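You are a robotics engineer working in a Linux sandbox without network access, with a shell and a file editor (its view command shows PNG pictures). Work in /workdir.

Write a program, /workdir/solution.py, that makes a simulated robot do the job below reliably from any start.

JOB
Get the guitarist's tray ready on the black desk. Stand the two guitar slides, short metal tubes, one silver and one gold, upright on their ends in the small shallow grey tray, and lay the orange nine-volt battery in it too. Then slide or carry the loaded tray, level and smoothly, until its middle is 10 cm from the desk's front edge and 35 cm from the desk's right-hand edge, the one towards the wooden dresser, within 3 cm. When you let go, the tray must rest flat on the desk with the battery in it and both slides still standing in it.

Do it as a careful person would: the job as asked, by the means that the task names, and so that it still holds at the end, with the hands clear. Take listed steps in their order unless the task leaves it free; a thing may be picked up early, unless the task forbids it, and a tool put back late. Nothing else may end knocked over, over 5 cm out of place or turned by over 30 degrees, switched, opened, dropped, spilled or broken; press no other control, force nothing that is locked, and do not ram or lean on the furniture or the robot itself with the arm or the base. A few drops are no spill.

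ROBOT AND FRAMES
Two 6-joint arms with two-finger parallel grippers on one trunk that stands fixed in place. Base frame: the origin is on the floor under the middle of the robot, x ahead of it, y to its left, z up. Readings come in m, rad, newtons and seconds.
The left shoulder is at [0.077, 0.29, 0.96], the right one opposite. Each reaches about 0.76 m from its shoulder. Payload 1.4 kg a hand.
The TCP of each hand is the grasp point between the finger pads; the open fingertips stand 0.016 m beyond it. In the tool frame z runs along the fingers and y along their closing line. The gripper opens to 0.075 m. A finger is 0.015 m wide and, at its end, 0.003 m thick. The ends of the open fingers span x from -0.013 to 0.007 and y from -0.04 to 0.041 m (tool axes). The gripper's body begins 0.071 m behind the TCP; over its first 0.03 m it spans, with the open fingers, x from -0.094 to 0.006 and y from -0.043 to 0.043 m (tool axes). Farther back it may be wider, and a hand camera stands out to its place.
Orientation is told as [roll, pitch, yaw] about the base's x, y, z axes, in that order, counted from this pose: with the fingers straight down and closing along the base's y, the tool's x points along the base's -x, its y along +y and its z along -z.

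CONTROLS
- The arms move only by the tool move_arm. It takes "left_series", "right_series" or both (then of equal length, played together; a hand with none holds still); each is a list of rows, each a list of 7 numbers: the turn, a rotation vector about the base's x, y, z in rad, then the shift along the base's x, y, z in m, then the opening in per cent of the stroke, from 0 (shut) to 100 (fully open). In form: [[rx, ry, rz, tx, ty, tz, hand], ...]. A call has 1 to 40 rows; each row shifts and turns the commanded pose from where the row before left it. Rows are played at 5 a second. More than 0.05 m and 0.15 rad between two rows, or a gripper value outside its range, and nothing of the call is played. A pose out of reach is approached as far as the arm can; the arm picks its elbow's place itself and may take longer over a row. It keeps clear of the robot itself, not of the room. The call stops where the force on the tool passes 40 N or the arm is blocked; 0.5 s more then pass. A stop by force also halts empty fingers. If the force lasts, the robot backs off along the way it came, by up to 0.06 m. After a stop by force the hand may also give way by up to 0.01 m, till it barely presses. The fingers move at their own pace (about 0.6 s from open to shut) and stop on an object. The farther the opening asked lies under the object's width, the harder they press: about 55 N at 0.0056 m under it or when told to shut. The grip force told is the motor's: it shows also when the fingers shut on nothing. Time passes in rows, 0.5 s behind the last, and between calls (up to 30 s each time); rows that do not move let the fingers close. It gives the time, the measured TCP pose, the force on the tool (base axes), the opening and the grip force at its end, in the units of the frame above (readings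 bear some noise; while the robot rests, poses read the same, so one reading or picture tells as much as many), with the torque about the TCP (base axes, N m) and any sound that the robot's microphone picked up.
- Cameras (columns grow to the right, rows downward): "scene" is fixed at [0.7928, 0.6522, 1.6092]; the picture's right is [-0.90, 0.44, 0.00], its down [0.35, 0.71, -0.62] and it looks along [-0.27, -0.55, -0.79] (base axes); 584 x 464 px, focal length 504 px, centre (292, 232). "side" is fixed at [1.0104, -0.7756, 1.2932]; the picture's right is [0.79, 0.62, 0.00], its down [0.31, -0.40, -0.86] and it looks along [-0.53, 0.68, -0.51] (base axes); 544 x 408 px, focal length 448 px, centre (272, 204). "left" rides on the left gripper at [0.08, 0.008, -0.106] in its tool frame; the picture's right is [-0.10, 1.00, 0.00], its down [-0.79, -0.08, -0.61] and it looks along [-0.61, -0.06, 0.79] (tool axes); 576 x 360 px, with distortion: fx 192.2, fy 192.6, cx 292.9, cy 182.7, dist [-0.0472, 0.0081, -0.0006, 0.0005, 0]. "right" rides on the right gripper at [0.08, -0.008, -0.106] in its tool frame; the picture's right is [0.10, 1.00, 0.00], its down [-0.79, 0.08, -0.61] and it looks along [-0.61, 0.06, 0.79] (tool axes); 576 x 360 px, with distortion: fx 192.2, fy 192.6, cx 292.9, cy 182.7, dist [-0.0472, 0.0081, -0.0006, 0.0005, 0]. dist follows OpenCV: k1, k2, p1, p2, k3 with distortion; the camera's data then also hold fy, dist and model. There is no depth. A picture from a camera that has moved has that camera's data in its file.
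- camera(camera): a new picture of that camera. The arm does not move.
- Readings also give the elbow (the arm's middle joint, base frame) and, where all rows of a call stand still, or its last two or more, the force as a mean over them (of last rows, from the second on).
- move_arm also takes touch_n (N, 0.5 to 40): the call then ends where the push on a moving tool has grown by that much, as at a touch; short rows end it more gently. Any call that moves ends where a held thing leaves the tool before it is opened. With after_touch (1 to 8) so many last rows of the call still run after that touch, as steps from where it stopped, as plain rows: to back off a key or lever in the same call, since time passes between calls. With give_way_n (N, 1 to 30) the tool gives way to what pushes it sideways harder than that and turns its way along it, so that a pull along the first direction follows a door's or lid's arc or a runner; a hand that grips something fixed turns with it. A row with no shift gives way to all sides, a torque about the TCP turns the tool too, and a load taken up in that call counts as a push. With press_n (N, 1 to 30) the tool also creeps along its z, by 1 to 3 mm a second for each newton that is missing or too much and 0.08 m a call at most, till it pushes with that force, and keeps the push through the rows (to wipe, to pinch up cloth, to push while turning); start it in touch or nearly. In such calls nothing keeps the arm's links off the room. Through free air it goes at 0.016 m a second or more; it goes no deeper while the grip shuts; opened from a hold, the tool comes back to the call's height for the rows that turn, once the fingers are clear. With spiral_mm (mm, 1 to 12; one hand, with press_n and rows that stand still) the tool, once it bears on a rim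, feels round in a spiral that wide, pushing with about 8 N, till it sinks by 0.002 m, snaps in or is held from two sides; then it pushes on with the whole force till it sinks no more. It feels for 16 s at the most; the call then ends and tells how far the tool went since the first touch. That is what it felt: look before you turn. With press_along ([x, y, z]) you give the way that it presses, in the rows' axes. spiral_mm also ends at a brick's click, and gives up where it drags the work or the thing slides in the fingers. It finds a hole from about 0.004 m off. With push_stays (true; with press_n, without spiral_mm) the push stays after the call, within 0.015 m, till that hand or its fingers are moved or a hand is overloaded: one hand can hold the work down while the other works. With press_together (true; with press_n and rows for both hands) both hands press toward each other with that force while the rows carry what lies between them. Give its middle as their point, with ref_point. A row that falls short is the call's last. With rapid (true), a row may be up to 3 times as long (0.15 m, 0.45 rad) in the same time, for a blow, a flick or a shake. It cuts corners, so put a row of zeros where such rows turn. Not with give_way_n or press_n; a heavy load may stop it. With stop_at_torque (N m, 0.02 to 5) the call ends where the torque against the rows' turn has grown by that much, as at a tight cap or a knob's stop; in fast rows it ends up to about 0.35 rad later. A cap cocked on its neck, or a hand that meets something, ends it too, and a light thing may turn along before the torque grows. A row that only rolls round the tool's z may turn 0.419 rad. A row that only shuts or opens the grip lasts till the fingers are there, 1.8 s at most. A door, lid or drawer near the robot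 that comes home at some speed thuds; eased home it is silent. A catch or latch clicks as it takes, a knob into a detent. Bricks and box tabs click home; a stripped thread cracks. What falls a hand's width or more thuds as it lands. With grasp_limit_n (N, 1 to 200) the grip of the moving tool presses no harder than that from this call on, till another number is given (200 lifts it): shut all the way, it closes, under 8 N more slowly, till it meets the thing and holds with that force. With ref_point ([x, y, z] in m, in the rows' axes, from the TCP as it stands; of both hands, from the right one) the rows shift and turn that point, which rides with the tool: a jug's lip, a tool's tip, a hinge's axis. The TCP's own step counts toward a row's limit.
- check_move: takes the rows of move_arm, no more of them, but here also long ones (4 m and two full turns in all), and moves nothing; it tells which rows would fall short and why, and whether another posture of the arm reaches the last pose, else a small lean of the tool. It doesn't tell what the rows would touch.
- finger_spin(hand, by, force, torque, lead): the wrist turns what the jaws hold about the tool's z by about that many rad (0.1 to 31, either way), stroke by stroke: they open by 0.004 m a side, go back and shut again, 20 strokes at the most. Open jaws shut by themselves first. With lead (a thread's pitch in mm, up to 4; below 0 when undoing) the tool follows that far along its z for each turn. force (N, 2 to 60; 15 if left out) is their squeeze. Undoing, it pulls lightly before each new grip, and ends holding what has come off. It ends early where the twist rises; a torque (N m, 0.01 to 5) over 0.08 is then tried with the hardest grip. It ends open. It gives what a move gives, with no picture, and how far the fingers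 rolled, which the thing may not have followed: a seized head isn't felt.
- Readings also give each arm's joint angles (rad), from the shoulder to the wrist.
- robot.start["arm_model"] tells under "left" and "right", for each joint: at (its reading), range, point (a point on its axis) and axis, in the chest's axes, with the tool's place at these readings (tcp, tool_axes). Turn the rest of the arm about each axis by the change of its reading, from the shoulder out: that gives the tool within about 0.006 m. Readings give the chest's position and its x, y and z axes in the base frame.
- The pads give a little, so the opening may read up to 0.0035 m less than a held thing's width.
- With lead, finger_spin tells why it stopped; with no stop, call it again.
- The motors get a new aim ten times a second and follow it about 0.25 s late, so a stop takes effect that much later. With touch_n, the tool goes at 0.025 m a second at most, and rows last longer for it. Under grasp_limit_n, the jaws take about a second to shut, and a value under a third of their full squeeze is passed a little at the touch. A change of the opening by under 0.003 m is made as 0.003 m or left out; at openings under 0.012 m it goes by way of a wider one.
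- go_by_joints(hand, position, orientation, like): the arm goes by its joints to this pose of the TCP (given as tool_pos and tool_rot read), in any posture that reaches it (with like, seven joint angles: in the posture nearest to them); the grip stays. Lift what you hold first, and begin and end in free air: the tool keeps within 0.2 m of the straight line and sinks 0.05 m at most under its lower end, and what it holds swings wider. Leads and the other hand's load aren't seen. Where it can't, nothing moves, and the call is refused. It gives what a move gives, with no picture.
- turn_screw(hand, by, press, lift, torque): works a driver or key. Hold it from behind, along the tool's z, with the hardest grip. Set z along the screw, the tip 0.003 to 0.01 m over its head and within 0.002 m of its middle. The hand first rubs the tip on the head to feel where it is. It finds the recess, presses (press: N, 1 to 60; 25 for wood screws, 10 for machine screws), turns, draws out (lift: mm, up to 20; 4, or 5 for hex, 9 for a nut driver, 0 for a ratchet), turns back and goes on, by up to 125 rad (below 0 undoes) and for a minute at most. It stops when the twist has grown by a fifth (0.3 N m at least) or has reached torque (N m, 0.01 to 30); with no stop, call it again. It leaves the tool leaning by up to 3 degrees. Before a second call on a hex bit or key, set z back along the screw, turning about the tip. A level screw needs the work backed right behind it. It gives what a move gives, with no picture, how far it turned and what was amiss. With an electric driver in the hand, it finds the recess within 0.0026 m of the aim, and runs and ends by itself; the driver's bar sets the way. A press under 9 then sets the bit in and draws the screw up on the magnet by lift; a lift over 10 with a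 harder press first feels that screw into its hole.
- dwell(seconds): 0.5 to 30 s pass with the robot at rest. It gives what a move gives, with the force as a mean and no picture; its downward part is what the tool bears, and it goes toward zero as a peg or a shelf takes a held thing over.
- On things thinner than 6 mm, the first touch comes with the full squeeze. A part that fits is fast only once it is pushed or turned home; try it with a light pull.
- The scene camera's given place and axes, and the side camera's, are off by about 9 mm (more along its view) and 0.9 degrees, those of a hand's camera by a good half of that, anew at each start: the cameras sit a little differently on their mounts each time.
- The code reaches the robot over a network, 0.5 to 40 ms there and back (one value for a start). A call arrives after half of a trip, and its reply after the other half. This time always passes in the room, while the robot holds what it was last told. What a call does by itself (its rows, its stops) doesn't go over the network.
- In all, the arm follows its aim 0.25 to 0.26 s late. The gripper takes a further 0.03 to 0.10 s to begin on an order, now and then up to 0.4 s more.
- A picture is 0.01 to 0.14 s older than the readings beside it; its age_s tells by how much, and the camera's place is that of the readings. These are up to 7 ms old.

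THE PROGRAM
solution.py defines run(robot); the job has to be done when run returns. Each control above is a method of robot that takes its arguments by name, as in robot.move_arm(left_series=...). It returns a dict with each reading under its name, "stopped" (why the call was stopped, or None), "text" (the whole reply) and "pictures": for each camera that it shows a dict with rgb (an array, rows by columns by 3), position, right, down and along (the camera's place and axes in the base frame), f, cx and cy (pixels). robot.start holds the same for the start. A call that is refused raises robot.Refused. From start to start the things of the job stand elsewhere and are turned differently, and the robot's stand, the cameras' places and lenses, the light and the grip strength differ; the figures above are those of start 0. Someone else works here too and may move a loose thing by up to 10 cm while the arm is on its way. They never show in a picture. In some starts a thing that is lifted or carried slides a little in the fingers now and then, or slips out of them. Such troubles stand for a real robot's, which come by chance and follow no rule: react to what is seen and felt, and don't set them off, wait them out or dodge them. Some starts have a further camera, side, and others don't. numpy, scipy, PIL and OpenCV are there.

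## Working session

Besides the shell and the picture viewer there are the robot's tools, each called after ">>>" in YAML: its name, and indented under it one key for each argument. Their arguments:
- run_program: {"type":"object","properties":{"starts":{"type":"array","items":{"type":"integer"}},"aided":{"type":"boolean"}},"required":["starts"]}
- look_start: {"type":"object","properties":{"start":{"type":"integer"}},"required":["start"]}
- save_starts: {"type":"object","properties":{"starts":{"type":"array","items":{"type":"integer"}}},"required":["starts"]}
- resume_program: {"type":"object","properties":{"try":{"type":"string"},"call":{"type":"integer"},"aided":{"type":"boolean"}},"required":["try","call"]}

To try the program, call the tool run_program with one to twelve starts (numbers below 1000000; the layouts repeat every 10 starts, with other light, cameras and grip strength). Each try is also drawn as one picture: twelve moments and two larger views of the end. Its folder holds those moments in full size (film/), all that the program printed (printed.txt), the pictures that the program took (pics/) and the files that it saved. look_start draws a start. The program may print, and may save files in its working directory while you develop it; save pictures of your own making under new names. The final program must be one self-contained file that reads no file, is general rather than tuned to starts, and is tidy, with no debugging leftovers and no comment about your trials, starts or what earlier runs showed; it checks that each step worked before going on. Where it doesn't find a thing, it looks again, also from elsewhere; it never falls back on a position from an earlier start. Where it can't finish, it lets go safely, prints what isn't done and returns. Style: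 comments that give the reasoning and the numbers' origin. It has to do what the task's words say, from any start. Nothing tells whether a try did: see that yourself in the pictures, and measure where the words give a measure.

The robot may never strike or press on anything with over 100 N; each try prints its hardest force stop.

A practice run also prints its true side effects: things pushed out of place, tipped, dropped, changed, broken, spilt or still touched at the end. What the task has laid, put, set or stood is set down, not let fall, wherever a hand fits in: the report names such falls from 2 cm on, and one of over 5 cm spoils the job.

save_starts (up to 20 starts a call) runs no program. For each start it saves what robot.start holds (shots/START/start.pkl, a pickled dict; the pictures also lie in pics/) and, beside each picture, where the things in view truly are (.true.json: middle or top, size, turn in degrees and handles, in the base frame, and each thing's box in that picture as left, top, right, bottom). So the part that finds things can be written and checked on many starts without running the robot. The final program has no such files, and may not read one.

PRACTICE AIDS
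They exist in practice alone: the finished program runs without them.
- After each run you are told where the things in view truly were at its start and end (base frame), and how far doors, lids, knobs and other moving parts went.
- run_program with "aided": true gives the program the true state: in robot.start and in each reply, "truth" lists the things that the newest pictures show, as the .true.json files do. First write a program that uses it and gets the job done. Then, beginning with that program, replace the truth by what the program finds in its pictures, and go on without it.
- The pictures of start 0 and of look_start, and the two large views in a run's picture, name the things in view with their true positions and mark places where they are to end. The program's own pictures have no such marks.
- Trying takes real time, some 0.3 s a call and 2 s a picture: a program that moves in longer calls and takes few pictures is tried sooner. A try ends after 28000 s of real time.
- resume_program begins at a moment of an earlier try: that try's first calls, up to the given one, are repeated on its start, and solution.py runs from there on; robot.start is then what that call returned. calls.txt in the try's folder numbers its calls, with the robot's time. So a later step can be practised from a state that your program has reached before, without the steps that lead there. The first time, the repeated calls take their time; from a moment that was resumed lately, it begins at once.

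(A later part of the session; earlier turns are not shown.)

```bash
cd /workdir; cat parts/d_arm.py parts/e_things.py
```

```text
# ---------------------------------------------------------------- the arms

# How far each joint gives under the hand's weight, in rad for each metre of its lever.
GIVE = np.array([0, 0.017, -0.02, 0.15, 0.22, 0])
# Friction keeps each joint this far (rad) behind its aim on its way down and on its way up.
LAG = np.array([[-0.003, -0.017, -0.010, -0.006, -0.005, -0.004],
                [0.003, 0.012, 0.004, 0.004, 0.005, 0.004]])
ROW_TIME = 0.2


class Arm:
    """One arm. `read` is the TCP's pose as the motors tell it, `tool` where it truly is."""

    def __init__(self, robot, side):
        self.robot, self.side, self.sign = robot, side, 1 if side == "left" else -1
        model, chest = robot.start["arm_model"][side], np.array(robot.start["chest position"])
        real = [i for i, axis in enumerate(model["axis"]) if np.any(axis)]
        self.home, self.limits, self.points, self.axes = (
            np.array(model[key], float)[real] for key in ("at", "range", "point", "axis"))
        self.points, self.axes = self.points + chest, unit(self.axes)
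        self.limits[0, 1] = 1.07         # swung farther in, it would meet the other arm at its rest
        self.home_tool = frame(model["tcp"] + chest, model["tool_axes"])
        self.offsets = np.zeros(6)
        self.take(robot.start)
        self.aim, self.opening = self.read, STROKE
        self.load, self.held_width = None, 0
        self.hold = None                 # the tool's pose in the load's frame
        self.ground = None               # the desk's height as this arm has lately seen it
        picture = robot.start["pictures"][side]
        self.mount = np.linalg.inv(self.read) @ frame(
            picture["position"], [picture[key] for key in ("right", "down", "along")])

    def take(self, reply):
        """Keep the readings of a reply."""
        axes = Rotation.from_euler("xyz", reply[self.side + "_tool_rot"]).as_matrix() @ FINGERS_DOWN
        self.read = pose(reply[self.side + "_tool_pos"], axes)
        self.joints = self.solve([self.read])[0][0]      # steadier than the angles that are told
        self.width = reply[self.side + "_width"]

    def links(self, joints):
        """How each link has moved from its place in the arm's model."""
        out = [np.eye(4)]
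        for rotation, point in zip(turn(self.axes * (joints - self.home)[:, None]), self.points):
            out.append(out[-1] @ pose(point - rotation @ point, rotation))
        return np.array(out[1:])

    def tool_at(self, joints):
        return self.links(joints)[-1] @ self.home_tool

    def sag(self, joints):
        links = self.links(joints)
        weight = apply(links[-1] @ self.home_tool, np.array([[-0.04, 0, -0.12]]))    # the gripper's middle
        levers = np.cross(weight - apply(links, self.points[:, None])[:, 0], -UP)
        return GIVE * np.einsum("ni,nij,nj->n", levers, links[:, :3, :3], self.axes)

    @property
    def drift(self):
        """The shift that the joints' offsets would give a hand pointing down, straight ahead.

        The readings put the fingertips right to some millimetres there, so it is taken off.
        """
        ahead = self.home * [0, 1, 1, 1, 1, 0]
        return (self.tool_at(ahead + self.offsets) - self.tool_at(ahead))[:3, 3]

    def true_pose(self, joints):
        return shifted(self.tool_at(joints + self.offsets + self.sag(joints)), -self.drift)

    @property
    def tool(self):
        return self.true_pose(self.joints)

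    def solve(self, tools):
        """Joint angles for a stack of poses, and how far (m) the arm is from being stretched.

        The first joint swings the arm's plane, the next three bend in it (points in the
        plane are complex numbers here) and the axes of the last two meet in the wrist.
        """
        def in_plane(points):
            return np.linalg.norm((points - self.points[0])[..., :2], axis=-1) + 1j * points[..., 2]

        wrist = self.points[5] + self.axes[5] * (self.axes[5] @ (self.points[4] - self.points[5]))
        upper, fore, hand = np.abs(np.diff(in_plane(np.array([*self.points[1:4], wrist]))))
        tools = np.concatenate([[self.home_tool], tools])
        wrists = apply(tools @ np.linalg.inv(self.home_tool), wrist[None])[:, 0]
        swing = np.arctan2(*(wrists - self.points[0]).T[1::-1])
        m = turn_z(-swing) @ tools[:, :3, :3] @ FINGERS_DOWN
        pitch = np.arctan2(m[:, 0, 2], m[:, 2, 2])
        chord = in_plane(wrists) + 1j * hand * np.exp(-1j * pitch) - in_plane(self.points[1])
        bend = np.arccos(np.clip((abs(chord) ** 2 - upper ** 2 - fore ** 2) / (2 * upper * fore), -1, 0.98))
        lift = -np.angle(chord * (upper + fore * np.exp(1j * bend)))
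        angles = np.stack([swing * np.sign(self.axes[0, 2]), lift, bend, pitch - lift - bend,
                           -np.arcsin(m[:, 1, 2].clip(-1, 1)) * np.sign(self.axes[4, 0]),
                           np.arctan2(m[:, 1, 0], m[:, 1, 1]) * np.sign(self.axes[5, 2])], 1)
        return self.home + angles[1:] - angles[0], upper + fore - abs(chord[1:])

    def reach(self, tools):
        """How much reach (m) is left at these true poses; a joint's limit counts 0.2 m a rad."""
        joints, slack = self.solve(shifted(tools, self.drift))
        joints = joints - self.offsets
        return np.minimum(slack, 0.2 * np.minimum(joints - self.limits[:, 0], self.limits[:, 1] - joints).min(1))

    def play(self, aims, **options):
        """Command these poses, one a row. Gives the reason if the call was stopped."""
        rows = [[*rotvec_between(a, b), *(b - a)[:3, 3], 100 * self.opening / STROKE]
                for a, b in zip([self.aim, *aims], aims)]
        reply = self.robot.move_arm(**{self.side + "_series": np.array(rows).tolist()}, **options)
        self.take(reply)
        self.aim = self.read if reply["stopped"] else aims[-1]
        return reply["stopped"]

    def glide(self, goal, speed):
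        """Move the true TCP along a straight line, easing in and out, and allow for the lag."""
        path = line(self.tool, goal, speed)
        joints = self.solve(shifted(path, self.drift))[0]
        joints -= [self.sag(q - self.offsets) for q in joints]
        joints += self.joints - joints[0]
        lag, aims = self.solve([self.aim])[0][0] - self.joints, []
        for before, after in zip(joints, joints[1:]):
            step = after - before
            missing = np.where(step > 0, LAG[1], LAG[0]) - lag
            # A joint that turns round needs its lag at once; a larger one fades slowly.
            lag = lag + missing * np.minimum(abs(step) / np.where(missing * step > 0, 0.005, 0.06), 1)
            aims.append(self.tool_at(np.clip(after + lag, *self.limits.T)))
        for first in range(0, len(aims), 40):
            stopped = self.play(aims[first:first + 40])
            if stopped:
                raise Trouble(f"the {self.side} arm was stopped: {stopped}")
            # Friction leaves a free hand up to 25 mm and 0.06 rad behind its aim.
            if span(self.aim, self.read) > 0.032:
                self.play(line(self.aim, shifted(self.read, 0.025 * unit((path[0] - goal)[:3, 3])), 0.1))
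                raise Trouble(f"the {self.side} hand is held up by something")

    def go(self, goal, speed=0.1, within=np.inf, tries=4):
        """Glide to a true pose and correct till it is that near. Gives what is left to go."""
        for _ in range(tries):
            self.glide(goal, speed)
            left = (goal - self.tool)[:3, 3]
            if np.linalg.norm(left) < within:
                break
        return left

    def set_opening(self, opening, **options):
        self.opening = float(np.clip(opening, 0, STROKE))
        self.play([self.aim], **options)

    def holds_load(self):
        """The pads give by up to 3.5 mm; fingers that are much closer than that are empty."""
        return self.load is not None and self.width > max(self.held_width - 0.006, 0.001)

    def look(self):
        return View(self, self.robot.camera(camera=self.side)["pictures"][self.side])


def span(start, goal):
    """The length of a move, with a turn of one rad as 0.35 m: so at 0.1 m/s rows keep their limits."""
    return max(apart(start, goal), 0.35 * np.linalg.norm(rotvec_between(start, goal)))


def line(start, goal, speed):
    """The poses of a straight move, one a row, from start to goal."""
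    rows = int(span(start, goal) / speed / ROW_TIME) + 3
    share = (1 - np.cos(np.linspace(0, np.pi, rows)))[:, None] / 2
    return pose(start[:3, 3] + share * (goal - start)[:3, 3],
                turn(share * rotvec_between(start, goal)) @ start[:3, :3])


# ---------------------------------------------------------------- the things

def solid_distance(beyond):
    """Signed distance to a solid, from how far a point lies beyond each pair of its faces."""
    deepest = np.maximum.reduce(beyond)
    return np.sqrt(sum(np.maximum(b, 0) ** 2 for b in beyond)) + np.minimum(deepest, 0)


def by_fingertips(height, yaw, lean):
    """A tool pose with the fingers' ends on the z axis and their lowest corner at this height."""
    return pose((height + 0.008 * np.cos(lean) + 0.007 * np.sin(lean)) * UP, leaning(yaw, lean)) @ pose(-0.008 * UP)


class Thing:
    """A loose thing. Its frame has the origin in its middle, z up and x along its length."""

    pose = np.eye(4)
    lost = True          # it is not at its pose
    seen = False         # a picture has shown it at its pose since it was last handled
    placed = False       # it was set down in the tray as planned, and not just anywhere
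    passed_on = False    # one hand has set it down for the other

    @property
    def place(self):
        return self.pose[:3, 3]

    def distance(self, points, at=None):
        at = self.pose if at is None else at
        local = (points - at[..., None, :3, 3]) @ at[..., :3, :3]
        return solid_distance(self.beyond(*np.abs(np.moveaxis(local, -1, 0))))

    def beyond(self, x, y, z):
        return [x - self.half[0], y - self.half[1], z - self.half[2]]

    def level(self, z=None):
        """Its pose without the tilt that a fit may have left, and at this height if given."""
        return pose([*self.place[:2], self.place[2] if z is None else z], turn_z(heading(self.pose)))

    @property
    def tipped(self):
        """With one edge on the tray's rim, the battery is 12 degrees or more off the level."""
        return self.pose[2, 2] < np.cos(np.radians(9))

    @property
    def foot(self):
        """Points round its bottom edge."""
        points = self.outline(-UP)[0]
        return points[points[:, 2] < points[:, 2].min() + 0.001]


class Slide(Thing):
    name, half, bore = "slide", np.array([0.0125, 0.0125, 0.025]), 0.009
    yaws = [0]
    twins = np.radians(np.arange(-180, 180, 6))       # turned by these it looks the same

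    def holds(self, lean):
        """Ways to hold it: (the tool's pose in its frame, its width between the fingers).

        Held above its middle it hangs straight, and the fingertips stay over the tray's rim.
        """
        return [(pose(0.005 * UP, leaning(0.0, lean)) @ pose(-0.004 * UP), 2 * self.half[0])]

    def beyond(self, x, y, z):
        return [np.hypot(x, y) - self.half[0], z - self.half[2]]

    def outline(self, eye):
        """The edges that an eye at this place (in the thing's frame) sees."""
        radius, ends = self.half[0], (-self.half[2], self.half[2])
        facing = np.arctan2(eye[1], eye[0])
        seen = np.arccos(radius / max(np.hypot(*eye[:2]), 1.01 * radius))
        near = [arc(radius, z, facing, seen, 8) for z in ends]
        curves = [np.linspace(near[0][i], near[1][i], 11) for i in (0, -1)]
        for z, near_half in zip(ends, near):
            if eye[2] / z > 1.3:       # this end's face shows, with the bore in it
                curves += [arc(radius, z, facing, np.pi, 16), arc(self.bore, z, facing, np.pi, 14)]
            else:
                curves.append(near_half)
        return outline_of(curves)


class Battery(Thing):
    name = "battery"
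    yaws, twins = np.radians(np.arange(0, 180, 10)), np.array([0, np.pi])

    def __init__(self, on_side=False):
        self.half = np.array([0.0222, 0.0083, 0.0128] if on_side else [0.0222, 0.0128, 0.0083])

    @property
    def is_flat(self):
        return not self.tipped and self.half[2] < self.half[1]

    @property
    def foot(self):
        """The terminals stand 3.6 mm out of one end of the case, and it may be either."""
        return super().foot * [1 + 0.0036 / self.half[0], 1, 1]

    def holds(self, lean):
        """Across its width or its length. The fingertips stay 3 to 4 mm over what it lies on."""
        return [(by_fingertips(0.004 + 0.003 * self.tipped - self.half[2], yaw, lean), width)
                for yaw, width in ((0.0, 2 * self.half[1] + 0.0004), (np.pi / 2, 0.048))]

    def outline(self, eye):
        """The edges of the case that border on a face turned to the eye."""
        half, curves = self.half, []
        for axis in range(3):
            a, b = (axis + 1) % 3, (axis + 2) % 3
            for sign_a, sign_b in ((-1, -1), (-1, 1), (1, -1), (1, 1)):
                if sign_a * eye[a] > half[a] or sign_b * eye[b] > half[b]:
                    ends = np.tile(half, (2, 1))
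                    ends[:, a] *= sign_a
                    ends[:, b] *= sign_b
                    ends[:, axis] = np.array([-1, 1]) * (half[axis] - 0.002)    # rounded corners
                    curves.append(np.linspace(*ends, int(half[axis] / 0.002)))
        return outline_of(curves)


class Tray(Thing):
    name, half, wall, floor = "tray", np.array([0.0625, 0.0375, 0.007]), 0.0026, 0.004
    yaws = np.radians(np.arange(0, 180, 5))
    pose = pose(rotation=turn_z(np.pi / 2))        # its x is kept running to the robot's left

    def covers(self, points):
        return (abs((points - self.place) @ self.pose[:3, :2]) < self.half[:2]).all(-1)

    def rests_at(self, thing, place):
        """How high over the desk a thing's middle is if it rests at this place."""
        return thing.half[2] + self.floor * (thing is not self and self.covers(place))

    def props_up(self, thing, poses):
        """These level poses of a flat thing, but tipped to its heavier side where it lies across a wall."""
        local = (np.linalg.inv(self.level()) @ poses)[..., :3, 3]
        outside = abs(local[..., :2]) - self.half[:2] + self.wall / 2
        off = outside.max(-1, keepdims=True)       # from the nearest wall to the thing's middle
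        outward = (np.sign(local[..., :2]) * (outside == off)) @ self.level()[:3, :2].T
        extent = abs(outward[..., None, :] @ poses[..., :3, :2]) @ thing.half[:2]
        step = (self.half[2] + thing.half[2] - local[..., 2:]) * (abs(off) < extent - 0.001)
        slope = np.clip(step / (extent + abs(off)), 0, 0.7)
        return pose(poses[..., :3, 3] + extent * slope * UP,
                    turn(np.arcsin(slope) * np.sign(off) * np.cross(UP, outward)) @ poses[..., :3, :3])

    def beyond(self, x, y, z):
        """Of the walls alone."""
        from_wall = np.maximum(x - self.half[0], y - self.half[1]) + self.wall / 2
        return [np.abs(from_wall) - self.wall / 2, z - self.half[2]]

    def outline(self, eye):
        """Each wall's two rim edges, and its foot on the side that is turned to the eye."""
        half, curves = self.half, []
        for axis, sign in ((0, -1), (0, 1), (1, -1), (1, 1)):
            outside = sign * eye[axis] > half[axis]
            foot = (0, -half[2]) if outside else (self.wall, self.floor - half[2])
            rim = half[2] - 0.0004       # the rim's edges are rounded
            for inset, z in ((0.0004, rim), (self.wall - 0.0004, rim), foot):
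                ends = np.full((2, 3), z)
                ends[:, axis] = sign * (half[axis] - inset)
                ends[:, 1 - axis] = np.array([-1, 1]) * (half[1 - axis] - 0.007)
                curves.append(np.linspace(*ends, 11))
        return outline_of(curves)


# ---------------------------------------------------------------- finding things

CELL = 0.002
GRID = np.stack(np.meshgrid(np.arange(0.30, 0.76, CELL), np.arange(-0.85, 0.50, CELL)), -1)


def edge_map(views, height):
    """The views' edges laid on a level plane: only those at this height fall together."""
    points = np.dstack([GRID, np.full(GRID.shape[:2], height)])
    total, weights = 0, 0.3          # one far view alone does not count in full
    for view in views:
        pixels = view.project(points)
        # Beyond 0.25 m a pixel covers more than a cell.
        near = np.minimum(0.25 / np.linalg.norm(points - view.camera[:3, 3], axis=2), 1) ** 2
        weight = (cv2.erode(sample(view.free, pixels), np.ones((3, 3))) * near)[..., None]
        total, weights = total + weight * edge_field(sample(view.colour, pixels)), weights + weight
    return (total / weights).astype(np.float32)


def shape_matches(edges, outline, yaws):
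    """For each cell of an edge map: how well a flat outline fits there, and at which yaw."""
    reach = int(np.linalg.norm(outline[0][:, :2], axis=1).max() / CELL) + 2
    scores = []
    for rotation in turn_z(np.array(yaws, float)):
        cells = ((outline[0] @ rotation.T)[:, :2] / CELL).round().astype(int) + reach
        u, v, _ = (outline[1] @ rotation.T).T
        kernels = np.zeros((2, 2 * reach + 1, 2 * reach + 1), np.float32)
        for kernel, values in zip(kernels, (v * v - u * u, -2 * u * v)):
            np.add.at(kernel, (cells[:, 1], cells[:, 0]), values / len(cells))
        scores.append(sum(cv2.filter2D(edges[..., k], -1, kernels[k], borderType=cv2.BORDER_CONSTANT)
                          for k in (0, 1)))
    return np.max(scores, 0), np.array(yaws)[np.argmax(scores, 0)]


def candidates(thing, views, ground, allowed, count):
    """The poses on this ground at which the thing's top fits best, with their scores."""
    points, tangents = thing.outline(UP)
    top = points[:, 2] > thing.half[2] - 0.001
    edges = edge_map(views, ground + 2 * thing.half[2])
    score, yaw = shape_matches(edges, (points[top], tangents[top]), thing.yaws)
    score = score * allowed
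    peaks = np.argsort(-(score * (score == maximum_filter(score, 7))).ravel())[:count]
    return [(pose([*GRID.reshape(-1, 2)[i], ground + thing.half[2]], turn_z(yaw.flat[i])), score.flat[i])
            for i in peaks]


def in_sight(thing, at, view, others):
    """The thing's outline at this pose, and for each point 1 if nothing hides it from the view."""
    eye = view.camera[:3, 3]
    outline = thing.outline(apply(np.linalg.inv(at), eye[None])[0])
    points = apply(at, outline[0])
    rays = points + unit(eye - points) * np.arange(0.002, 0.09, 0.002)[:, None, None]
    clear = np.ones(len(points), bool)
    for other in others:
        clear &= other.distance(rays).min(0) > 0.0015       # its edges must not pass for the thing's
    return outline, clear * sample(view.free, view.project(points[None]))[0]


def fit(thing, views, guess, others, shift=(0.004, 0.004, 0.002), spin=(0, 0, 0.05), prop=None):
    """Lay the thing's outline on the views' edges: (pose, support, share of it in sight).

    shift (m) and spin (rad) tell how far off the guess may be, along and about the hand's
    heading, its closing line and the vertical. prop is a tray on whose rim it may lean.
    """
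    axes = turn_z(heading(views[0].tool))
    shifts, spins = (axes * shift).T, (axes * spin).T * [1, 1, len(thing.yaws) > 1]

    def moved(x):
        poses = pose(guess[:3, 3] + x[..., :3] @ shifts, turn(x[..., 3:] @ spins) @ guess[:3, :3])
        return prop.props_up(thing, poses) if prop else poses

    x = np.zeros(6)
    for field, step, tries, rounds in (("soft_edges", 1, 1200, 4), ("edges", 0.4, 300, 8)):
        seen = [(view, *in_sight(thing, moved(x), view, others)) for view in views]
        total = sum(weight.sum() for _, _, weight in seen) + 1e-6

        def support(batch):
            return sum(view.edge_support(moved(batch), outline, getattr(view, field)) @ weight
                       for view, outline, weight in seen) / total

        x, _ = climb(lambda batch: support(batch) - 0.01 * (batch ** 2).sum(1), x, [step] * 6, tries, rounds)
    return moved(x), support(x[None])[0], max(weight.mean() for _, _, weight in seen)


def desk_corner(views, height, limit):
    """The desk's front right corner: a frame with x away from the robot and y to the left.

    The corner lies nearer than limit and to its right. The board's underside
    and the apron show as more lines in front of the top edge, so the outline also asks
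    for no such lines just behind it, nor beyond the corner (by tangents across them).
    """
    x, y, _ = np.eye(3)
    side = np.linspace(0.006, 0.16, 60)[:, None]
    front = np.linspace(0.006, 0.38, 70)[:, None]        # as far as the tray's goal
    points = np.concatenate([side * x, front * y, front[::2] * y + 0.008 * x, -front[:15] * y])
    tangents = np.repeat([x, y, x, x], [60, 70, 35, 15], axis=0)
    yaws = np.radians(np.arange(-12, 12.1, 0.5))
    score, yaw = shape_matches(edge_map(views, height), (points, tangents), yaws)
    best = np.argmax(score * (GRID < limit[:2]).all(2))
    return pose([*GRID.reshape(-1, 2)[best], height], turn_z(yaw.flat[best])), score.flat[best]
```

```bash
cd /workdir; cat parts/f_plan.py
```

```text
# ---------------------------------------------------------------- planning

GAP = 0.005            # between an open finger and what it lets go of
ENOUGH = 0.008         # clearance beyond this is no better: the eye and the arm err by 2 to 3 mm
CARRY = 0.022          # a load travels this high: over the tray's rim, yet with little way to fall
# The arms reach the desk only with the fingers leaning out. Past 48 degrees the camera gets too low.
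LEANS = np.radians(np.arange(8, 49, 5))
TURNS = np.radians(np.arange(-180, 180, 6))
# In the tray's frame: the first slide goes to the back of the right end and the second before
# it, so that no hand has to reach over one and the left half stays free for the battery.
SLIDE_SPOTS = np.array([[-0.039, -0.013], [-0.022, 0.014]])

# A ball of 2 cm radius round the hand camera (tool frame).
CAMERA = np.array([0.085, 0, -0.112]) + 0.02 * unit(np.argwhere(np.ones((3, 3, 3))) - 1.0)


def gripper_points(width):
    """Points on the fingers, on the underside of the body and on the camera (tool frame)."""
    z = np.array([0.016, 0.010, 0.004, -0.003, -0.010, -0.018, -0.027, -0.036, -0.046, -0.058, -0.071])
    # A finger is a wedge with a straight, thick edge on the camera's side and a thin, slanting one.
    thick = np.interp(-z, [-0.010, 0.005, 0.046], [0.004, 0.006, 0.021])
    far = -0.013 - 0.93 * (0.016 - z)
    finger = np.concatenate([np.c_[0.007 + (far - 0.007) * share, width / 2 + thick * out, z]
                             for share, out in ((0, 0), (0, 1), (0.3, 0.85), (0.65, 0.6), (1, 0.5))])
    body = [(0.009, y, z) for y in np.linspace(-0.052, 0.052, 8) for z in (-0.055, -0.075, -0.1)]
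    return np.concatenate([finger, finger * [1, -1, 1], body, CAMERA])


def above(tool):
    """The pose straight over a grip, with the fingertips clear of a standing slide's top."""
    return shifted(tool, 0.042 * UP)


def hover(tool):
    """The pose from which the hand travels: higher still, and drawn back to stay in reach."""
    back = unit(tool[..., :3, 0] * [1, 1, 0])
    return shifted(tool, 0.1 * UP + 0.045 * back)


class Planner:
    """Rates poses of the hand by their clearance (m), less a little for awkward postures."""

    def __init__(self, desk, tray, things):
        self.desk, self.tray, self.things = desk, tray, things

    def clearance(self, tools, width, obstacles):
        points = apply(tools, gripper_points(width))
        camera = apply(np.linalg.inv(self.desk), points[:, -len(CAMERA):])
        gaps = [np.maximum(camera[..., 2], -camera[..., 0])] + [o.distance(points) for o in obstacles]
        return np.min([gap.min(1) for gap in gaps], 0)

    def rate(self, arm, tools, width, obstacles, limit=ENOUGH):
        """limit is a clearance that the pose cannot exceed anyway. Out of reach rates -1."""
        reach = np.min([arm.reach(t) for t in (tools, above(tools), hover(tools))], 0)
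        limit = np.broadcast_to(limit, len(tools))
        # Within 12 mm of full stretch the elbow swings wildly for small moves.
        good = (reach > 0.012) & (limit > 0)
        score = np.full(len(tools), -1.0)
        if good.any():
            wrist = arm.solve(tools[good])[0][:, 4] - np.pi / 2
            score[good] = (np.minimum(self.clearance(tools[good], width, obstacles), limit[good])
                           - 0.1 * np.maximum(0.03 - reach[good], 0) - 0.003 * wrist ** 2)
        return score

    def others(self, thing):
        return [other for other in self.things if other is not thing]

    def pick(self, arm, thing, hold, width):
        """The best way to take the thing with this hold: (score, tool pose)."""
        tools = thing.level() @ pose(rotation=turn_z(thing.twins)) @ hold
        score = self.rate(arm, tools, width + 2 * GAP, self.others(thing))
        return score.max(), tools[score.argmax()]

    def put(self, arm, thing, hold, width):
        """The best place in the tray for a thing held so: (score, its pose in the tray's frame).

        The left end keeps room for a finger, as the tray is taken there.
        """
        tray = self.tray
        x, y = np.meshgrid(np.arange(-0.042, 0.043, 0.003), np.arange(-0.018, 0.019, 0.003))
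        spots = np.c_[x.ravel(), y.ravel(), np.full(x.size, tray.floor - tray.half[2] + thing.half[2])]
        turns = self.usable_turns(arm, tray.level(), hold)
        goals = pose(spots[:, None], turn_z(turns)).reshape(-1, 4, 4)
        foot = apply(goals, thing.foot)
        inside = tray.half[:2] - tray.wall
        gaps = [inside[0] + foot[..., 0], inside[0] - 0.007 - foot[..., 0], inside[1] - abs(foot[..., 1])]
        gaps += [other.distance(apply(tray.level(), foot + 0.005 * UP))
                 for other in self.others(thing) if other is not tray]
        limit = np.min([gap.min(1) for gap in gaps], 0).clip(None, ENOUGH)
        score = self.rate(arm, tray.level() @ goals @ hold, width + 2 * GAP, self.others(thing),
                          np.where(limit > 0.6 * limit.max(), limit, 0))
        if isinstance(thing, Slide):
            taken = sum(isinstance(other, Slide) and tray.covers(other.place) for other in self.others(thing))
            score -= 0.15 * np.linalg.norm(goals[:, :2, 3] - SLIDE_SPOTS[taken], axis=1)
        return score.max(), goals[score.argmax()]

    def usable_turns(self, arm, ground, hold):
        """The turns of a held thing at which the fingers point roughly away from the shoulder."""
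        away = np.arctan2(*(ground[:2, 3] - arm.points[0, :2])[::-1])
        pointing = heading(ground @ hold) + np.pi + TURNS
        return TURNS[abs(wrap(pointing - away)) < np.radians(50)]

    def park(self, arm, thing, hold, width, near):
        """A free place on the desk, as close to `near` as may be: (score, the thing's pose there)."""
        x, y = np.meshgrid(np.arange(0.05, 0.131, 0.02), np.arange(-0.4, 0.401, 0.02))
        along = apply(np.linalg.inv(self.desk), thing.place[None])[0, 1]
        spots = np.c_[x.ravel(), y.ravel() + along, np.full(x.size, thing.half[2])]
        goals = self.desk @ pose(spots[:, None], turn_z(TURNS[::2])).reshape(-1, 4, 4)
        foot = apply(goals, thing.foot + 0.005 * UP)
        limit = np.min([other.distance(foot).min(1) for other in self.others(thing)], 0) - 0.025
        limit[self.tray.covers(goals[:, :3, 3])] = 0
        score = self.rate(arm, goals @ hold, width + 2 * GAP, self.others(thing), limit.clip(None, ENOUGH))
        score -= 0.03 * np.linalg.norm(goals[:, :2, 3] - near[:2], axis=1)
        return score.max(), goals[score.argmax()]

    def straight_down(self, arm):
        """The load's pose on the desk or the tray's floor right under it; None if there is no room."""
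        thing, others = arm.load, self.others(arm.load)
        goal = thing.level(arm.ground + self.tray.rests_at(thing, thing.place))
        gaps = [other.distance(apply(goal, thing.foot + 0.005 * UP)).min() for other in others]
        fingers = self.clearance((goal @ arm.hold)[None], arm.held_width + 2 * GAP, others)[0]
        return goal if min(gaps) > 0.004 and fingers > 0 else None

    def transfer(self, arms, thing):
        """The arm, hold and width with which to fetch the thing, and the arm to pass it on to.

        A thing keeps upright only if the hand leans alike where it is taken and where it is put.
        """
        options = [(arm, hold, width, lean) for arm in arms for lean in LEANS for hold, width in thing.holds(lean)]
        # Less lean gives a better view and more room under the hand.
        picks, puts = (np.array([step(arm, thing, hold, width)[0] - 0.004 * lean
                                 for arm, hold, width, lean in options]) for step in (self.pick, self.put))
        direct = np.minimum(picks, puts)
        putter = options[puts.argmax()][0]
        log("transfer", thing.name, "direct %.1f pick %.1f put %.1f" % (1e3 * direct.max(), 1e3 * picks.max(), 1e3 * puts.max()), putter.side)
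        if direct.max() > min(-0.003 if thing.passed_on else 0.001, puts.max() - 0.003):
            return *options[direct.argmax()][:3], None
        if min(picks.max(), puts.max()) < -0.005:
            raise Trouble(f"there is no room or reach to get the {thing.name} into the tray")
        parks = [min(pick, self.park(arm, thing, hold, width, putter.points[0])[0]) if pick > -0.005 else -1
                 for pick, (arm, hold, width, _) in zip(picks, options)]
        return *options[np.argmax(parks)][:3], putter

    def route(self, arm, goal):
        """Where the hand stops on its way to bring the load over this goal.

        The way is straight if that is clear, else round or over what stands in it.
        """
        thing, others = arm.load, self.others(arm.load)
        end = shifted(goal @ arm.hold, CARRY * UP)
        start = shifted(arm.tool, max(end[2, 3] - arm.tool[2, 3], 0) * UP)

        def foot_gaps(path, sunk):
            foot = apply(path @ np.linalg.inv(arm.hold), thing.foot) - sunk * UP
            return np.min([other.distance(foot).min(1) for other in others], 0)

        def is_clear(corners):
            path = np.concatenate([line(a, b, 0.03) for a, b in zip(corners, corners[1:])])
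            gaps = np.minimum(self.clearance(path, arm.held_width, others), foot_gaps(path, 0))
            return gaps.min() > min(0.005, gaps[0] - 0.001, gaps[-1] - 0.001)

        middle, aside = line(start, end, np.inf)[1], np.cross(UP, unit((end - start)[:3, 3]))
        level = [[start, end]] + [[start, shifted(middle, side * aside), end] for side in (0.03, -0.03, 0.06, -0.06)]
        over = [shifted(at, (end[2, 3] + 0.037 - at[2, 3]) * UP) for at in (start, end)]
        corners = next(filter(is_clear, level), [start, *over, end])
        # A load that has slid down would ram the tray, so the hand stops to look at it before it
        # comes over anything, and every 3 cm while it is there.
        stops = [start] if apart(start, arm.tool) > 0.003 else []
        for a, b in zip(corners, corners[1:]):
            path, last = line(a, b, 0.02), a
            for at, gap in zip(path, foot_gaps(path, 0.018)):
                if gap < 0.005 and min(apart(at, last), 2 * apart(at, b)) > 0.03:
                    stops.append(last := at)
            stops.append(b)
        return stops

    def pinch(self, arms, shift):
        """How to take the tray by a wall and move it by shift: (arm, hold, share of the way)."""
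        tray, options = self.tray, []
        middle = tray.half - tray.wall / 2
        spots = ([(side * middle[0], along, np.pi / 2) for side in (-1, 1) for along in np.linspace(-0.016, 0.016, 5)]
                 + [(along, side * middle[1], 0) for side in (-1, 1) for along in np.linspace(-0.04, 0.04, 5)])
        # The fingertips end 3 mm over the floor, so they have 7 mm of the wall between them.
        holds, leans = map(np.array, zip(*[
            (shifted(by_fingertips(tray.floor + 0.003 - tray.half[2], yaw + flip, lean), [x, y, 0]), lean)
            for x, y, yaw in spots for flip in (0, np.pi) for lean in LEANS]))
        tools, width = tray.level() @ holds, tray.wall + 2 * GAP
        # The wall between the fingers is GAP away by design, which is not to count against a pose.
        limit = (self.clearance(tools, width, [tray]) + ENOUGH - GAP).clip(None, ENOUGH)
        for arm in arms:
            first = self.rate(arm, tools, width, self.others(tray), limit)
            for share in (1, 0.7, 0.4):
                score = np.minimum(first, self.rate(arm, shifted(tools, share * shift), width, [])) - 0.002 * leans
                options.append((score.max() - 0.01 * (1 - share), arm, holds[score.argmax()], share))
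        score, *best = max(options, key=lambda option: option[0])
        log("pinch", [(a.side, s, round(1e3 * float(v), 1)) for v, a, _, s in options])
        if score < -0.008:
            raise Trouble("there is no room or reach to take the tray")
        return best
```

```bash
cd /workdir; cat parts/g_job.py
```

```text
# ---------------------------------------------------------------- the job

# Where the left hand looks from (x, y, z in m, yaw and lean in degrees); the right one mirrors
# them. They differ in place and in turn, which the calibration needs, and pass well over a desk.
LOOKOUTS = [(0.38, 0.14, 0.95, -15, 12), (0.42, 0.04, 0.94, -30, 30), (0.48, 0.02, 0.89, -20, 38),
            (0.47, 0.10, 0.90, 5, 28), (0.42, 0.16, 0.91, 20, 18), (0.46, 0.24, 0.90, 0, 22),
            (0.44, 0.30, 0.95, -20, 35), (0.43, 0.33, 0.92, 30, 20)]
REST = (0.34, 0.33, 0.97, 0, 12)
GOAL = np.array([0.10, 0.35, 0])       # from the desk's front edge and from its right one
TOLERANCE = 0.03
# An outline has a support of 0.75 to 1.5 on its thing (a silver slide against the grey tray, seen
# from low down, only 0.5), under 0.45 at an empty place, and up to 0.75 where it fits best by chance.
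FOUND, THERE, ABSENT = 0.8, 0.72, 0.45
SLOW = 0.04                            # m/s among the things


def lookout(arm, x, y, z, yaw, lean):
    return pose([x, arm.sign * y, z], leaning(arm.sign * np.radians(yaw), np.radians(lean)))


class Job:
    def __init__(self, robot):
        self.arms = [Arm(robot, "left"), Arm(robot, "right")]
        self.tray, self.slides, self.battery = Tray(), [Slide(), Slide()], Battery()
        self.things = [self.tray, *self.slides, self.battery]
        self.desk = self.plan = None
        self.busy = self.arms[1]

    # ------------------------------------------------------------ seeing

    def survey(self, aside):
        """Calibrate both hands, then find the desk and the things. aside shifts the lookouts."""
        views = []
        for arm in self.arms:
            self.use(arm)
            for place in LOOKOUTS:
                arm.go(shifted(lookout(arm, *place), aside))
                views.append(arm.look())
            calibrate(arm, views[-len(LOOKOUTS):])
        # The tray's rim is sharpest in the edge map that lies at its true height.
        guess, _ = max((candidates(self.tray, views, ground, 1, 1)[0] for ground in np.arange(0.7, 0.81, 0.01)),
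                       key=lambda found: found[1])
        height = fit(self.tray, views, guess, [], (0.005, 0.005, 0.005))[0][2, 3] - self.tray.half[2]
        self.desk, sharpness = desk_corner(views[len(LOOKOUTS):], height, guess[:3, 3] - 0.03)
        log("desk", self.desk[:3, 3].round(3), np.degrees(heading(self.desk)).round(1), "%.2f" % sharpness)
        for arm in self.arms:
            arm.ground = height
        if sharpness < 0.4 or not self.find(self.tray, views):
            raise Trouble("the tray and the desk's corner are not both to be seen")
        for thing in self.things[1:]:
            self.find(thing, views)
        self.plan = Planner(self.desk, self.tray, self.things)

    def known(self, but):
        return [thing for thing in self.things if thing is not but and not thing.lost]

    def contents(self):
        return [thing for thing in self.known(self.tray)
                if self.tray.covers(thing.place) and thing is not self.busy.load]

    def note(self, thing, at):
        """Take this as the thing's pose; what is in the tray goes with the tray."""
        if thing is self.tray:
            at = at @ pose(rotation=turn_z(np.pi * (at[:3, 0] @ thing.pose[:3, 0] < 0)))
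            for inside in self.contents():
                inside.pose = at @ np.linalg.inv(thing.pose) @ inside.pose
        thing.pose, thing.lost, thing.seen = at, False, True

    def find(self, thing, views, to_beat=0.0):
        """Search the desk's free front part in these views for the thing."""
        ground = views[0].arm.ground
        points = np.dstack([GRID, np.full(GRID.shape[:2], ground + 0.01)])
        x, y, _ = np.moveaxis(apply(np.linalg.inv(self.desk), points), -1, 0)
        allowed = (x > 0) & (x < 0.2) & (y > 0)
        others = [other for other in self.known(thing) if thing is not self.tray or other not in self.contents()]
        for other in others:
            if self.tray not in (thing, other):
                allowed &= other.distance(points) > 0.009
        # What is in the tray hides part of its outline, and nothing else has a shape like it.
        best, least_share = (THERE, 0.55) if thing is self.tray else (FOUND, 0.7)
        best, found = max(best, to_beat), None
        for guess, _ in candidates(thing, views, ground, allowed, 5):
            guess[2, 3] = ground + self.tray.rests_at(thing, guess[:3, 3])
            # From under 15 degrees a thing shows little more than upright edges, as does all behind it.
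            clear = [view for view in views if view.steepness(guess[:3, 3] + thing.half * UP) > 15
                     and in_sight(thing, guess, view, others)[1].mean() > least_share]
            for view in sorted(clear, key=lambda view: apart(view.camera, guess))[:2]:
                at, support, share = fit(thing, [view], guess, others)
                if support > best and share > least_share:
                    best, found = support, at
        if found is not None:
            self.note(thing, found)
        log("find", thing, found is not None, "%.2f" % best, len(views))
        return found is not None

    def may_lie_anyhow(self):
        """Only a fall on the rim leaves the battery other than flat."""
        battery = self.battery
        by_rim = self.tray.distance(battery.place[None])[0] < 0.04
        return not battery.is_flat or by_rim and not (battery.seen or battery.placed)

    def follow_fallen(self, view):
        """Find a battery that has slipped out by the tray: flat, on its side or leaning on the rim."""
        battery, ground, fits = self.battery, view.arm.ground, []
        near = np.linalg.norm(GRID - battery.place[:2], axis=2) < 0.05
        for shape in (Battery(), Battery(on_side=True)):
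            for guess in [battery.level(), *(at for at, _ in candidates(shape, [view], ground, near, 3))]:
                guess[2, 3] = ground + self.tray.rests_at(shape, guess[:3, 3])
                # Leaning, it is up to a centimetre from where its top would put it if it lay level.
                at, support, share = fit(shape, [view], guess, self.known(battery),
                                         (0.007, 0.007, 0.002), (0, 0, 0.15), self.tray)
                fits.append((support * min(share / 0.7, 1), at, shape))
        support, at, shape = max(fits, key=lambda found: found[0])
        if support > FOUND:
            battery.half = shape.half
            self.note(battery, at)
        return support

    def follow(self, thing, view):
        """Bring the thing's place up to date, if the view shows enough of it."""
        arm, rest = view.arm, self.tray.rests_at(thing, thing.place)
        guess = thing.level(arm.ground + rest)
        # Against the grey tray the silver slide stands out only by its top ring.
        if thing in self.contents() and view.steepness(thing.place + thing.half * UP) < 25:
            return
        # From 0.3 m on a pixel is over 1.5 mm: enough to find a thing again, but no gain on a nearer look.
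        near = apart(guess, view.camera) < (0.3 if thing.seen else 0.42)
        share = near * in_sight(thing, guess, view, self.known(thing))[1].mean()
        # Only a large or nearly whole outline tells by its size how far off it is.
        support, sized = 0, share > 0.7 or thing is self.tray
        if share > 0.35 and thing is self.battery and self.may_lie_anyhow():
            support = self.follow_fallen(view)
        elif share > 0.35:
            at, support, _ = fit(thing, [view], guess, self.known(thing), (0.004, 0.004, 0.002 if sized else 0.0003))
            if support > THERE:
                self.note(thing, at)
                arm.ground += 0.4 * sized * (at[2, 3] - rest - arm.ground)
        log("see", thing, "%.2f %.2f" % (support, share), "side" * bool(thing.half[1] < 0.01)) if share > 0.35 else 0
        if support <= THERE and (thing.lost or share > 0.5):
            if not self.find(thing, [view], support + 0.15) and support < ABSENT:
                thing.lost, thing.seen = True, False

    def follow_load(self, view):
        """Measure how the thing sits in the fingers: where it was, or lower, down to the desk."""
        arm, thing = view.arm, view.arm.load
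        guess, others = view.tool @ np.linalg.inv(arm.hold), self.known(thing)
        fits = [fit(thing, [view], guess, others, (0.0015, 0.001, 0.0015), (0, 0, 0.01))]
        for slid in np.arange(0.006, min(guess[2, 3] - thing.half[2] - arm.ground + 0.006, 0.031), 0.006):
            # It may then hang a little askew, but will right itself when it is let go.
            fits.append(fit(thing, [view], shifted(guess, -slid * UP), others,
                            (0.002, 0.001, 0.003), (4 * slid, 0, 0.01)))
        at, support, share = max(fits, key=lambda found: found[1] + 0.08 * (found is fits[0]))
        log("held", "%.2f %.2f" % (support, share), (1e3 * (at - guess)[:3, 3]).round(1), "%.2f" % fits[0][1])
        thing.pose = pose(at[:3, 3], guess[:3, :3]) if support > ABSENT and share > 0.25 else guess
        arm.hold = np.linalg.inv(thing.pose) @ view.tool
        log("see", thing)

    def look(self, arm):
        """Take a picture and bring up to date all that it shows well."""
        view = arm.look()
        if arm.load:
            self.follow_load(view)
        for thing in self.things:
            if thing is not arm.load and not (self.tray.lost and thing in self.contents()):
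                self.follow(thing, view)

    def watch(self, arm, target):
        """Look in the course of a step, and break it off if it no longer fits what is seen."""
        if arm.load and not arm.holds_load():
            raise Trouble(f"the {arm.load.name} has slipped from the fingers")
        poses, hold = [thing.pose for thing in self.things], arm.hold
        self.look(arm)
        if target and target.lost:
            raise Changed(f"the {target.name} is no longer where it was")
        if arm.load and apart(hold, arm.hold) > 0.005:
            # Held by its very top it would soon fall, so where there is room it is set down and taken anew.
            by_top = arm.hold[2, 3] > arm.load.half[2] - 0.005
            kind = Trouble if by_top and self.plan.straight_down(arm) is not None else Changed
            raise kind(f"the {arm.load.name} has slid in the fingers")
        for thing, before in zip(self.things, poses):
            if thing is not arm.load and apart(thing.pose, before) > 0.018:
                raise Changed(f"the {thing.name} has moved")

    def seek(self):
        """Look from one lookout after the other, the nearest first, till every thing has been seen."""
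        for thing in self.things:
            arms = sorted(self.arms, key=lambda arm: np.linalg.norm(arm.points[0] - thing.place))
            for arm in arms:
                for at in sorted((lookout(arm, *place) for place in LOOKOUTS), key=lambda at: apart(at, thing.pose)):
                    if not thing.seen:
                        self.use(arm)
                        arm.go(at)
                        self.look(arm)
            if not thing.seen:
                raise Trouble(f"the {thing.name} is not to be seen")

    # ------------------------------------------------------------ handling

    def use(self, arm):
        """Only one hand is over the desk at a time."""
        if self.busy not in (None, arm):
            self.busy.go(lookout(self.busy, *REST))
        self.busy = arm

    def close_in(self, arm, target, aim):
        """Look and correct till the hand is at aim(), a pose that follows the target as it is seen."""
        for looks in range(6):
            arm.go(aim(), SLOW, 0.002)
            self.watch(arm, target)
            log("close_in", "%.1f" % (1e3 * apart(aim(), arm.tool)))
            if apart(aim(), arm.tool) < 0.0025 + 0.0005 * looks:
                return
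        raise Changed("the hand does not settle")

    def grip(self, arm, thing, hold, width, force):
        """Come down on the thing by stages, looking at each, and shut the fingers on it."""
        def aim():
            return thing.level() @ hold

        self.use(arm)
        room = self.plan.clearance(aim()[None], width + 4 * GAP, self.plan.others(thing))[0]
        arm.opening = min(width + GAP * (4 if room > ENOUGH and thing is not self.tray else 2), STROKE)
        arm.go(hover(aim()))
        self.close_in(arm, thing, lambda: above(aim()))
        self.close_in(arm, thing, aim)
        arm.set_opening(0, grasp_limit_n=force)
        log("grip", thing, "width %.1f" % (1e3 * arm.width))
        # The pads only give, so a wider reading on an upright thing means that the tray's wall is caught too.
        if not max(width - 0.0045, 0.001) < arm.width < width + (0.006 if thing.tipped else 0.001):
            raise Trouble(f"the fingers did not get the {thing.name}")
        arm.load, arm.hold, arm.held_width = thing, hold, width

    def let_go(self, arm):
        """Open a little, so as not to push the neighbours, leave straight upwards and look."""
        if arm.opening == 0 and arm.width > 0.001:
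            arm.set_opening(arm.width + 0.001 + 2 * GAP)
        if arm.load:
            self.note(arm.load, arm.tool @ np.linalg.inv(arm.hold))
            for thing in (arm.load, self.tray, *self.contents()):
                thing.seen = False
        arm.load, low = None, arm.tool
        if self.plan and low[2, 3] < arm.ground + 0.1:
            arm.go(above(low), SLOW)
            arm.go(hover(low))
            arm.set_opening(STROKE)       # for a free view
            self.look(arm)

    def transfer(self, thing):
        """Bring a thing into the tray, or to where the other hand can do that."""
        arm, hold, width, next_arm = self.plan.transfer(self.arms, thing)
        tool = self.plan.pick(arm, thing, hold, width)[1]
        if isinstance(thing, Slide):
            thing.pose = tool @ np.linalg.inv(hold)
        self.grip(arm, thing, np.linalg.inv(thing.level()) @ tool, width, 30)
        came_from, thing.placed = thing.place, False
        if next_arm:
            self.put_on_desk(arm, next_arm.points[0])
            thing.passed_on = True
        elif self.put_in_tray(arm):
            thing.placed = True
        else:       # with the tray out of sight, only the place that the thing came from is known to be free
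            self.put_on_desk(arm, came_from if self.tray.lost else thing.place)
        self.let_go(arm)

    def put_in_tray(self, arm):
        """Set the load down in the tray; False if this hand cannot, as it holds it."""
        for _ in range(6):
            if self.tray.lost:
                self.look(arm)      # it may have been on the move in the last picture
            score, spot = self.plan.put(arm, arm.load, arm.hold, arm.held_width)
            log("put", "%.1f" % (1e3 * score), (1e3 * spot[:2, 3]).round())
            if self.tray.lost or score < -0.004:
                break
            try:
                self.carry(arm, self.tray.level() @ spot, self.tray)
                self.close_in(arm, self.tray, lambda: shifted(self.tray.level() @ spot @ arm.hold, 0.018 * UP))
                if self.lower(arm, self.tray.level() @ spot):
                    return True
                arm.go(shifted(arm.tool, 0.012 * UP), SLOW)
                self.watch(arm, self.tray)
            except Changed as change:
                print(change)
        return False

    def put_on_desk(self, arm, near):
        for _ in range(4):
            score, goal = self.plan.park(arm, arm.load, arm.hold, arm.held_width, near)
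            if score < -0.03:
                break
            goal[2, 3] = arm.ground + arm.load.half[2]
            try:
                self.carry(arm, goal, None)
                return self.lower(arm, goal)
            except Changed as change:
                print(change)
        raise Trouble(f"the {arm.load.name} finds no place on the desk")

    def carry(self, arm, goal, target):
        """Take the load to just over this pose of it."""
        for stop in self.plan.route(arm, goal):
            arm.go(stop, SLOW, 0.004)
            self.watch(arm, target)

    def lower(self, arm, goal):
        """Set the load down at this pose of it; False if something holds it up."""
        tool = goal @ arm.hold
        left = arm.go(shifted(tool, 0.003 * UP), 0.02, 0.002, 3)
        log("lower", (1e3 * left).round(1))
        if left[2] < -0.005:       # on the tray's rim it would be 7 mm short
            return False
        # The soft arm presses with about 0.5 N for each millimetre that it is sent too far.
        arm.go(shifted(tool, -0.002 * UP), 0.01, 0.001, 2)
        log("lowered", (1e3 * (tool - arm.tool)[:3, 3]).round(1))
        return True

    def to_go(self):
        return (apply(self.desk, GOAL[None])[0] - self.tray.place) * [1, 1, 0]

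    def move_tray(self, at_most=np.inf):
        """Take the tray by a wall and slide it towards its place, in one slow, even move."""
        def shift():
            return unit(self.to_go()) * min(np.linalg.norm(self.to_go()), at_most)

        arm, hold, share = self.plan.pinch(self.arms, shift())
        self.grip(arm, self.tray, hold, self.tray.wall, 15)
        arm.hold = np.linalg.inv(self.tray.pose) @ arm.tool
        arm.go(shifted(arm.tool, share * shift()), 0.03, 0.004, 2)
        log("dragged", "width %.1f" % (1e3 * arm.width))
        self.let_go(arm)

    def free_hand(self):
        """Put down what a step that was broken off has left in the hand, and lift the hand."""
        arm = self.busy
        if arm.holds_load() and arm.load is not self.tray:
            self.look(arm)
            goal = self.plan.straight_down(arm)
            if goal is None or not self.lower(arm, goal):
                self.put_on_desk(arm, arm.load.place)
        self.let_go(arm)

    def free_hand_here(self):
        """The last resort: set the load down on whatever lies straight under it."""
        arm = self.busy
        if arm.holds_load():
            self.lower(arm, arm.load.level(arm.ground + arm.load.half[2]))
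        self.let_go(arm)

    # ------------------------------------------------------------ the whole

    def is_in(self, thing):
        return not (thing.lost or thing.tipped) and self.tray.covers(apply(thing.pose, 0.9 * thing.foot)).all()

    def hugs_tray(self, thing):
        """It is a flat thing outside the tray, on its wall or too near it for a finger between them."""
        gap = self.tray.distance(apply(thing.pose, thing.foot)).min()
        return thing is self.battery and not self.tray.covers(thing.place) and gap < 0.012

    def undone(self):
        """What is still to go into the tray, in order: the nearer slide first, so that its way is free."""
        slides = sorted(self.slides, key=lambda slide: apart(slide.pose, self.tray.pose))
        if self.is_in(self.battery):
            return [slide for slide in slides if not self.is_in(slide)]
        # A slide that was set down just anywhere in the tray would take the battery's room.
        return [slide for slide in slides if not (slide.placed and self.is_in(slide))] + [self.battery]

    def step(self, setbacks):
        """Do the next thing that is to be done; False if there is none."""
        self.free_hand()
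        if not self.plan:
            self.survey(np.array([-0.01, -0.01, 0.01]) * setbacks)
        self.seek()
        thing = next(iter(self.undone()), None)
        arrived = np.linalg.norm(self.to_go()) < TOLERANCE / 3       # the rest is for the eye's error
        if thing and (arrived or not self.hugs_tray(thing)):
            self.transfer(thing)
        elif not arrived:
            self.move_tray(0.04 if thing else np.inf)       # 4 cm free what hugs it
        return bool(thing) or not arrived

    def report(self):
        if not self.plan:
            return "Not done: nothing is in the tray, and the tray has not been moved."
        missing = [f"a {thing.name} is not seen in the tray" for thing in self.things[1:] if not self.is_in(thing)]
        off = np.linalg.norm(self.to_go())
        if self.tray.lost or off > TOLERANCE:
            missing.append("the tray is not at its place")
        if missing:
            return f"Not done: {'; '.join(missing)}."
        return f"Done: the loaded tray stands {100 * off:.1f} cm from its place."


def run(robot):
    job, troubles = Job(robot), []
    log(job)
    for _ in range(25):        # the job takes four steps if nothing goes wrong
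        try:
            if not job.step(len(troubles)):
                break
        except (Trouble, robot.Refused) as trouble:
            print(trouble)
            troubles.append(str(trouble))
            if troubles.count(str(trouble)) > 3:
                break
    for free_hand in (job.free_hand, job.free_hand_here):
        try:
            free_hand()
            job.use(None)
            break
        except (Trouble, robot.Refused) as trouble:
            print(trouble)
    print(job.report())
```

```bash
cd /workdir; grep -n "" runs/017_start159/dev.txt | sed -n 1,400p | awk 'NR>0' | grep -nE "^[0-9]+:(\s*)?(9[5-9]|1[0-3][0-9]) " | cut -c1-220 | head -90; head -5 runs/017_start159/dev.txt
```

```text
[17 22s] calib left 1.06 841 [ 0.  -0.  -0.1 -1.2  0.4 -2.3]
[34 46s] calib right 1.06 729 [ 0.  -0.1  0.1  3.6 -0.2  1.7]
[34 46s] desk [ 0.414 -0.588  0.755] 0.5 0.72
[34 46s] find tray(519 -132 762|90) err(3 -1 -5) tilt 0 True 1.06 16
[34 46s] find slide(501 54 781|0) err(1 1 -4) tilt 0 True 1.24 16
```

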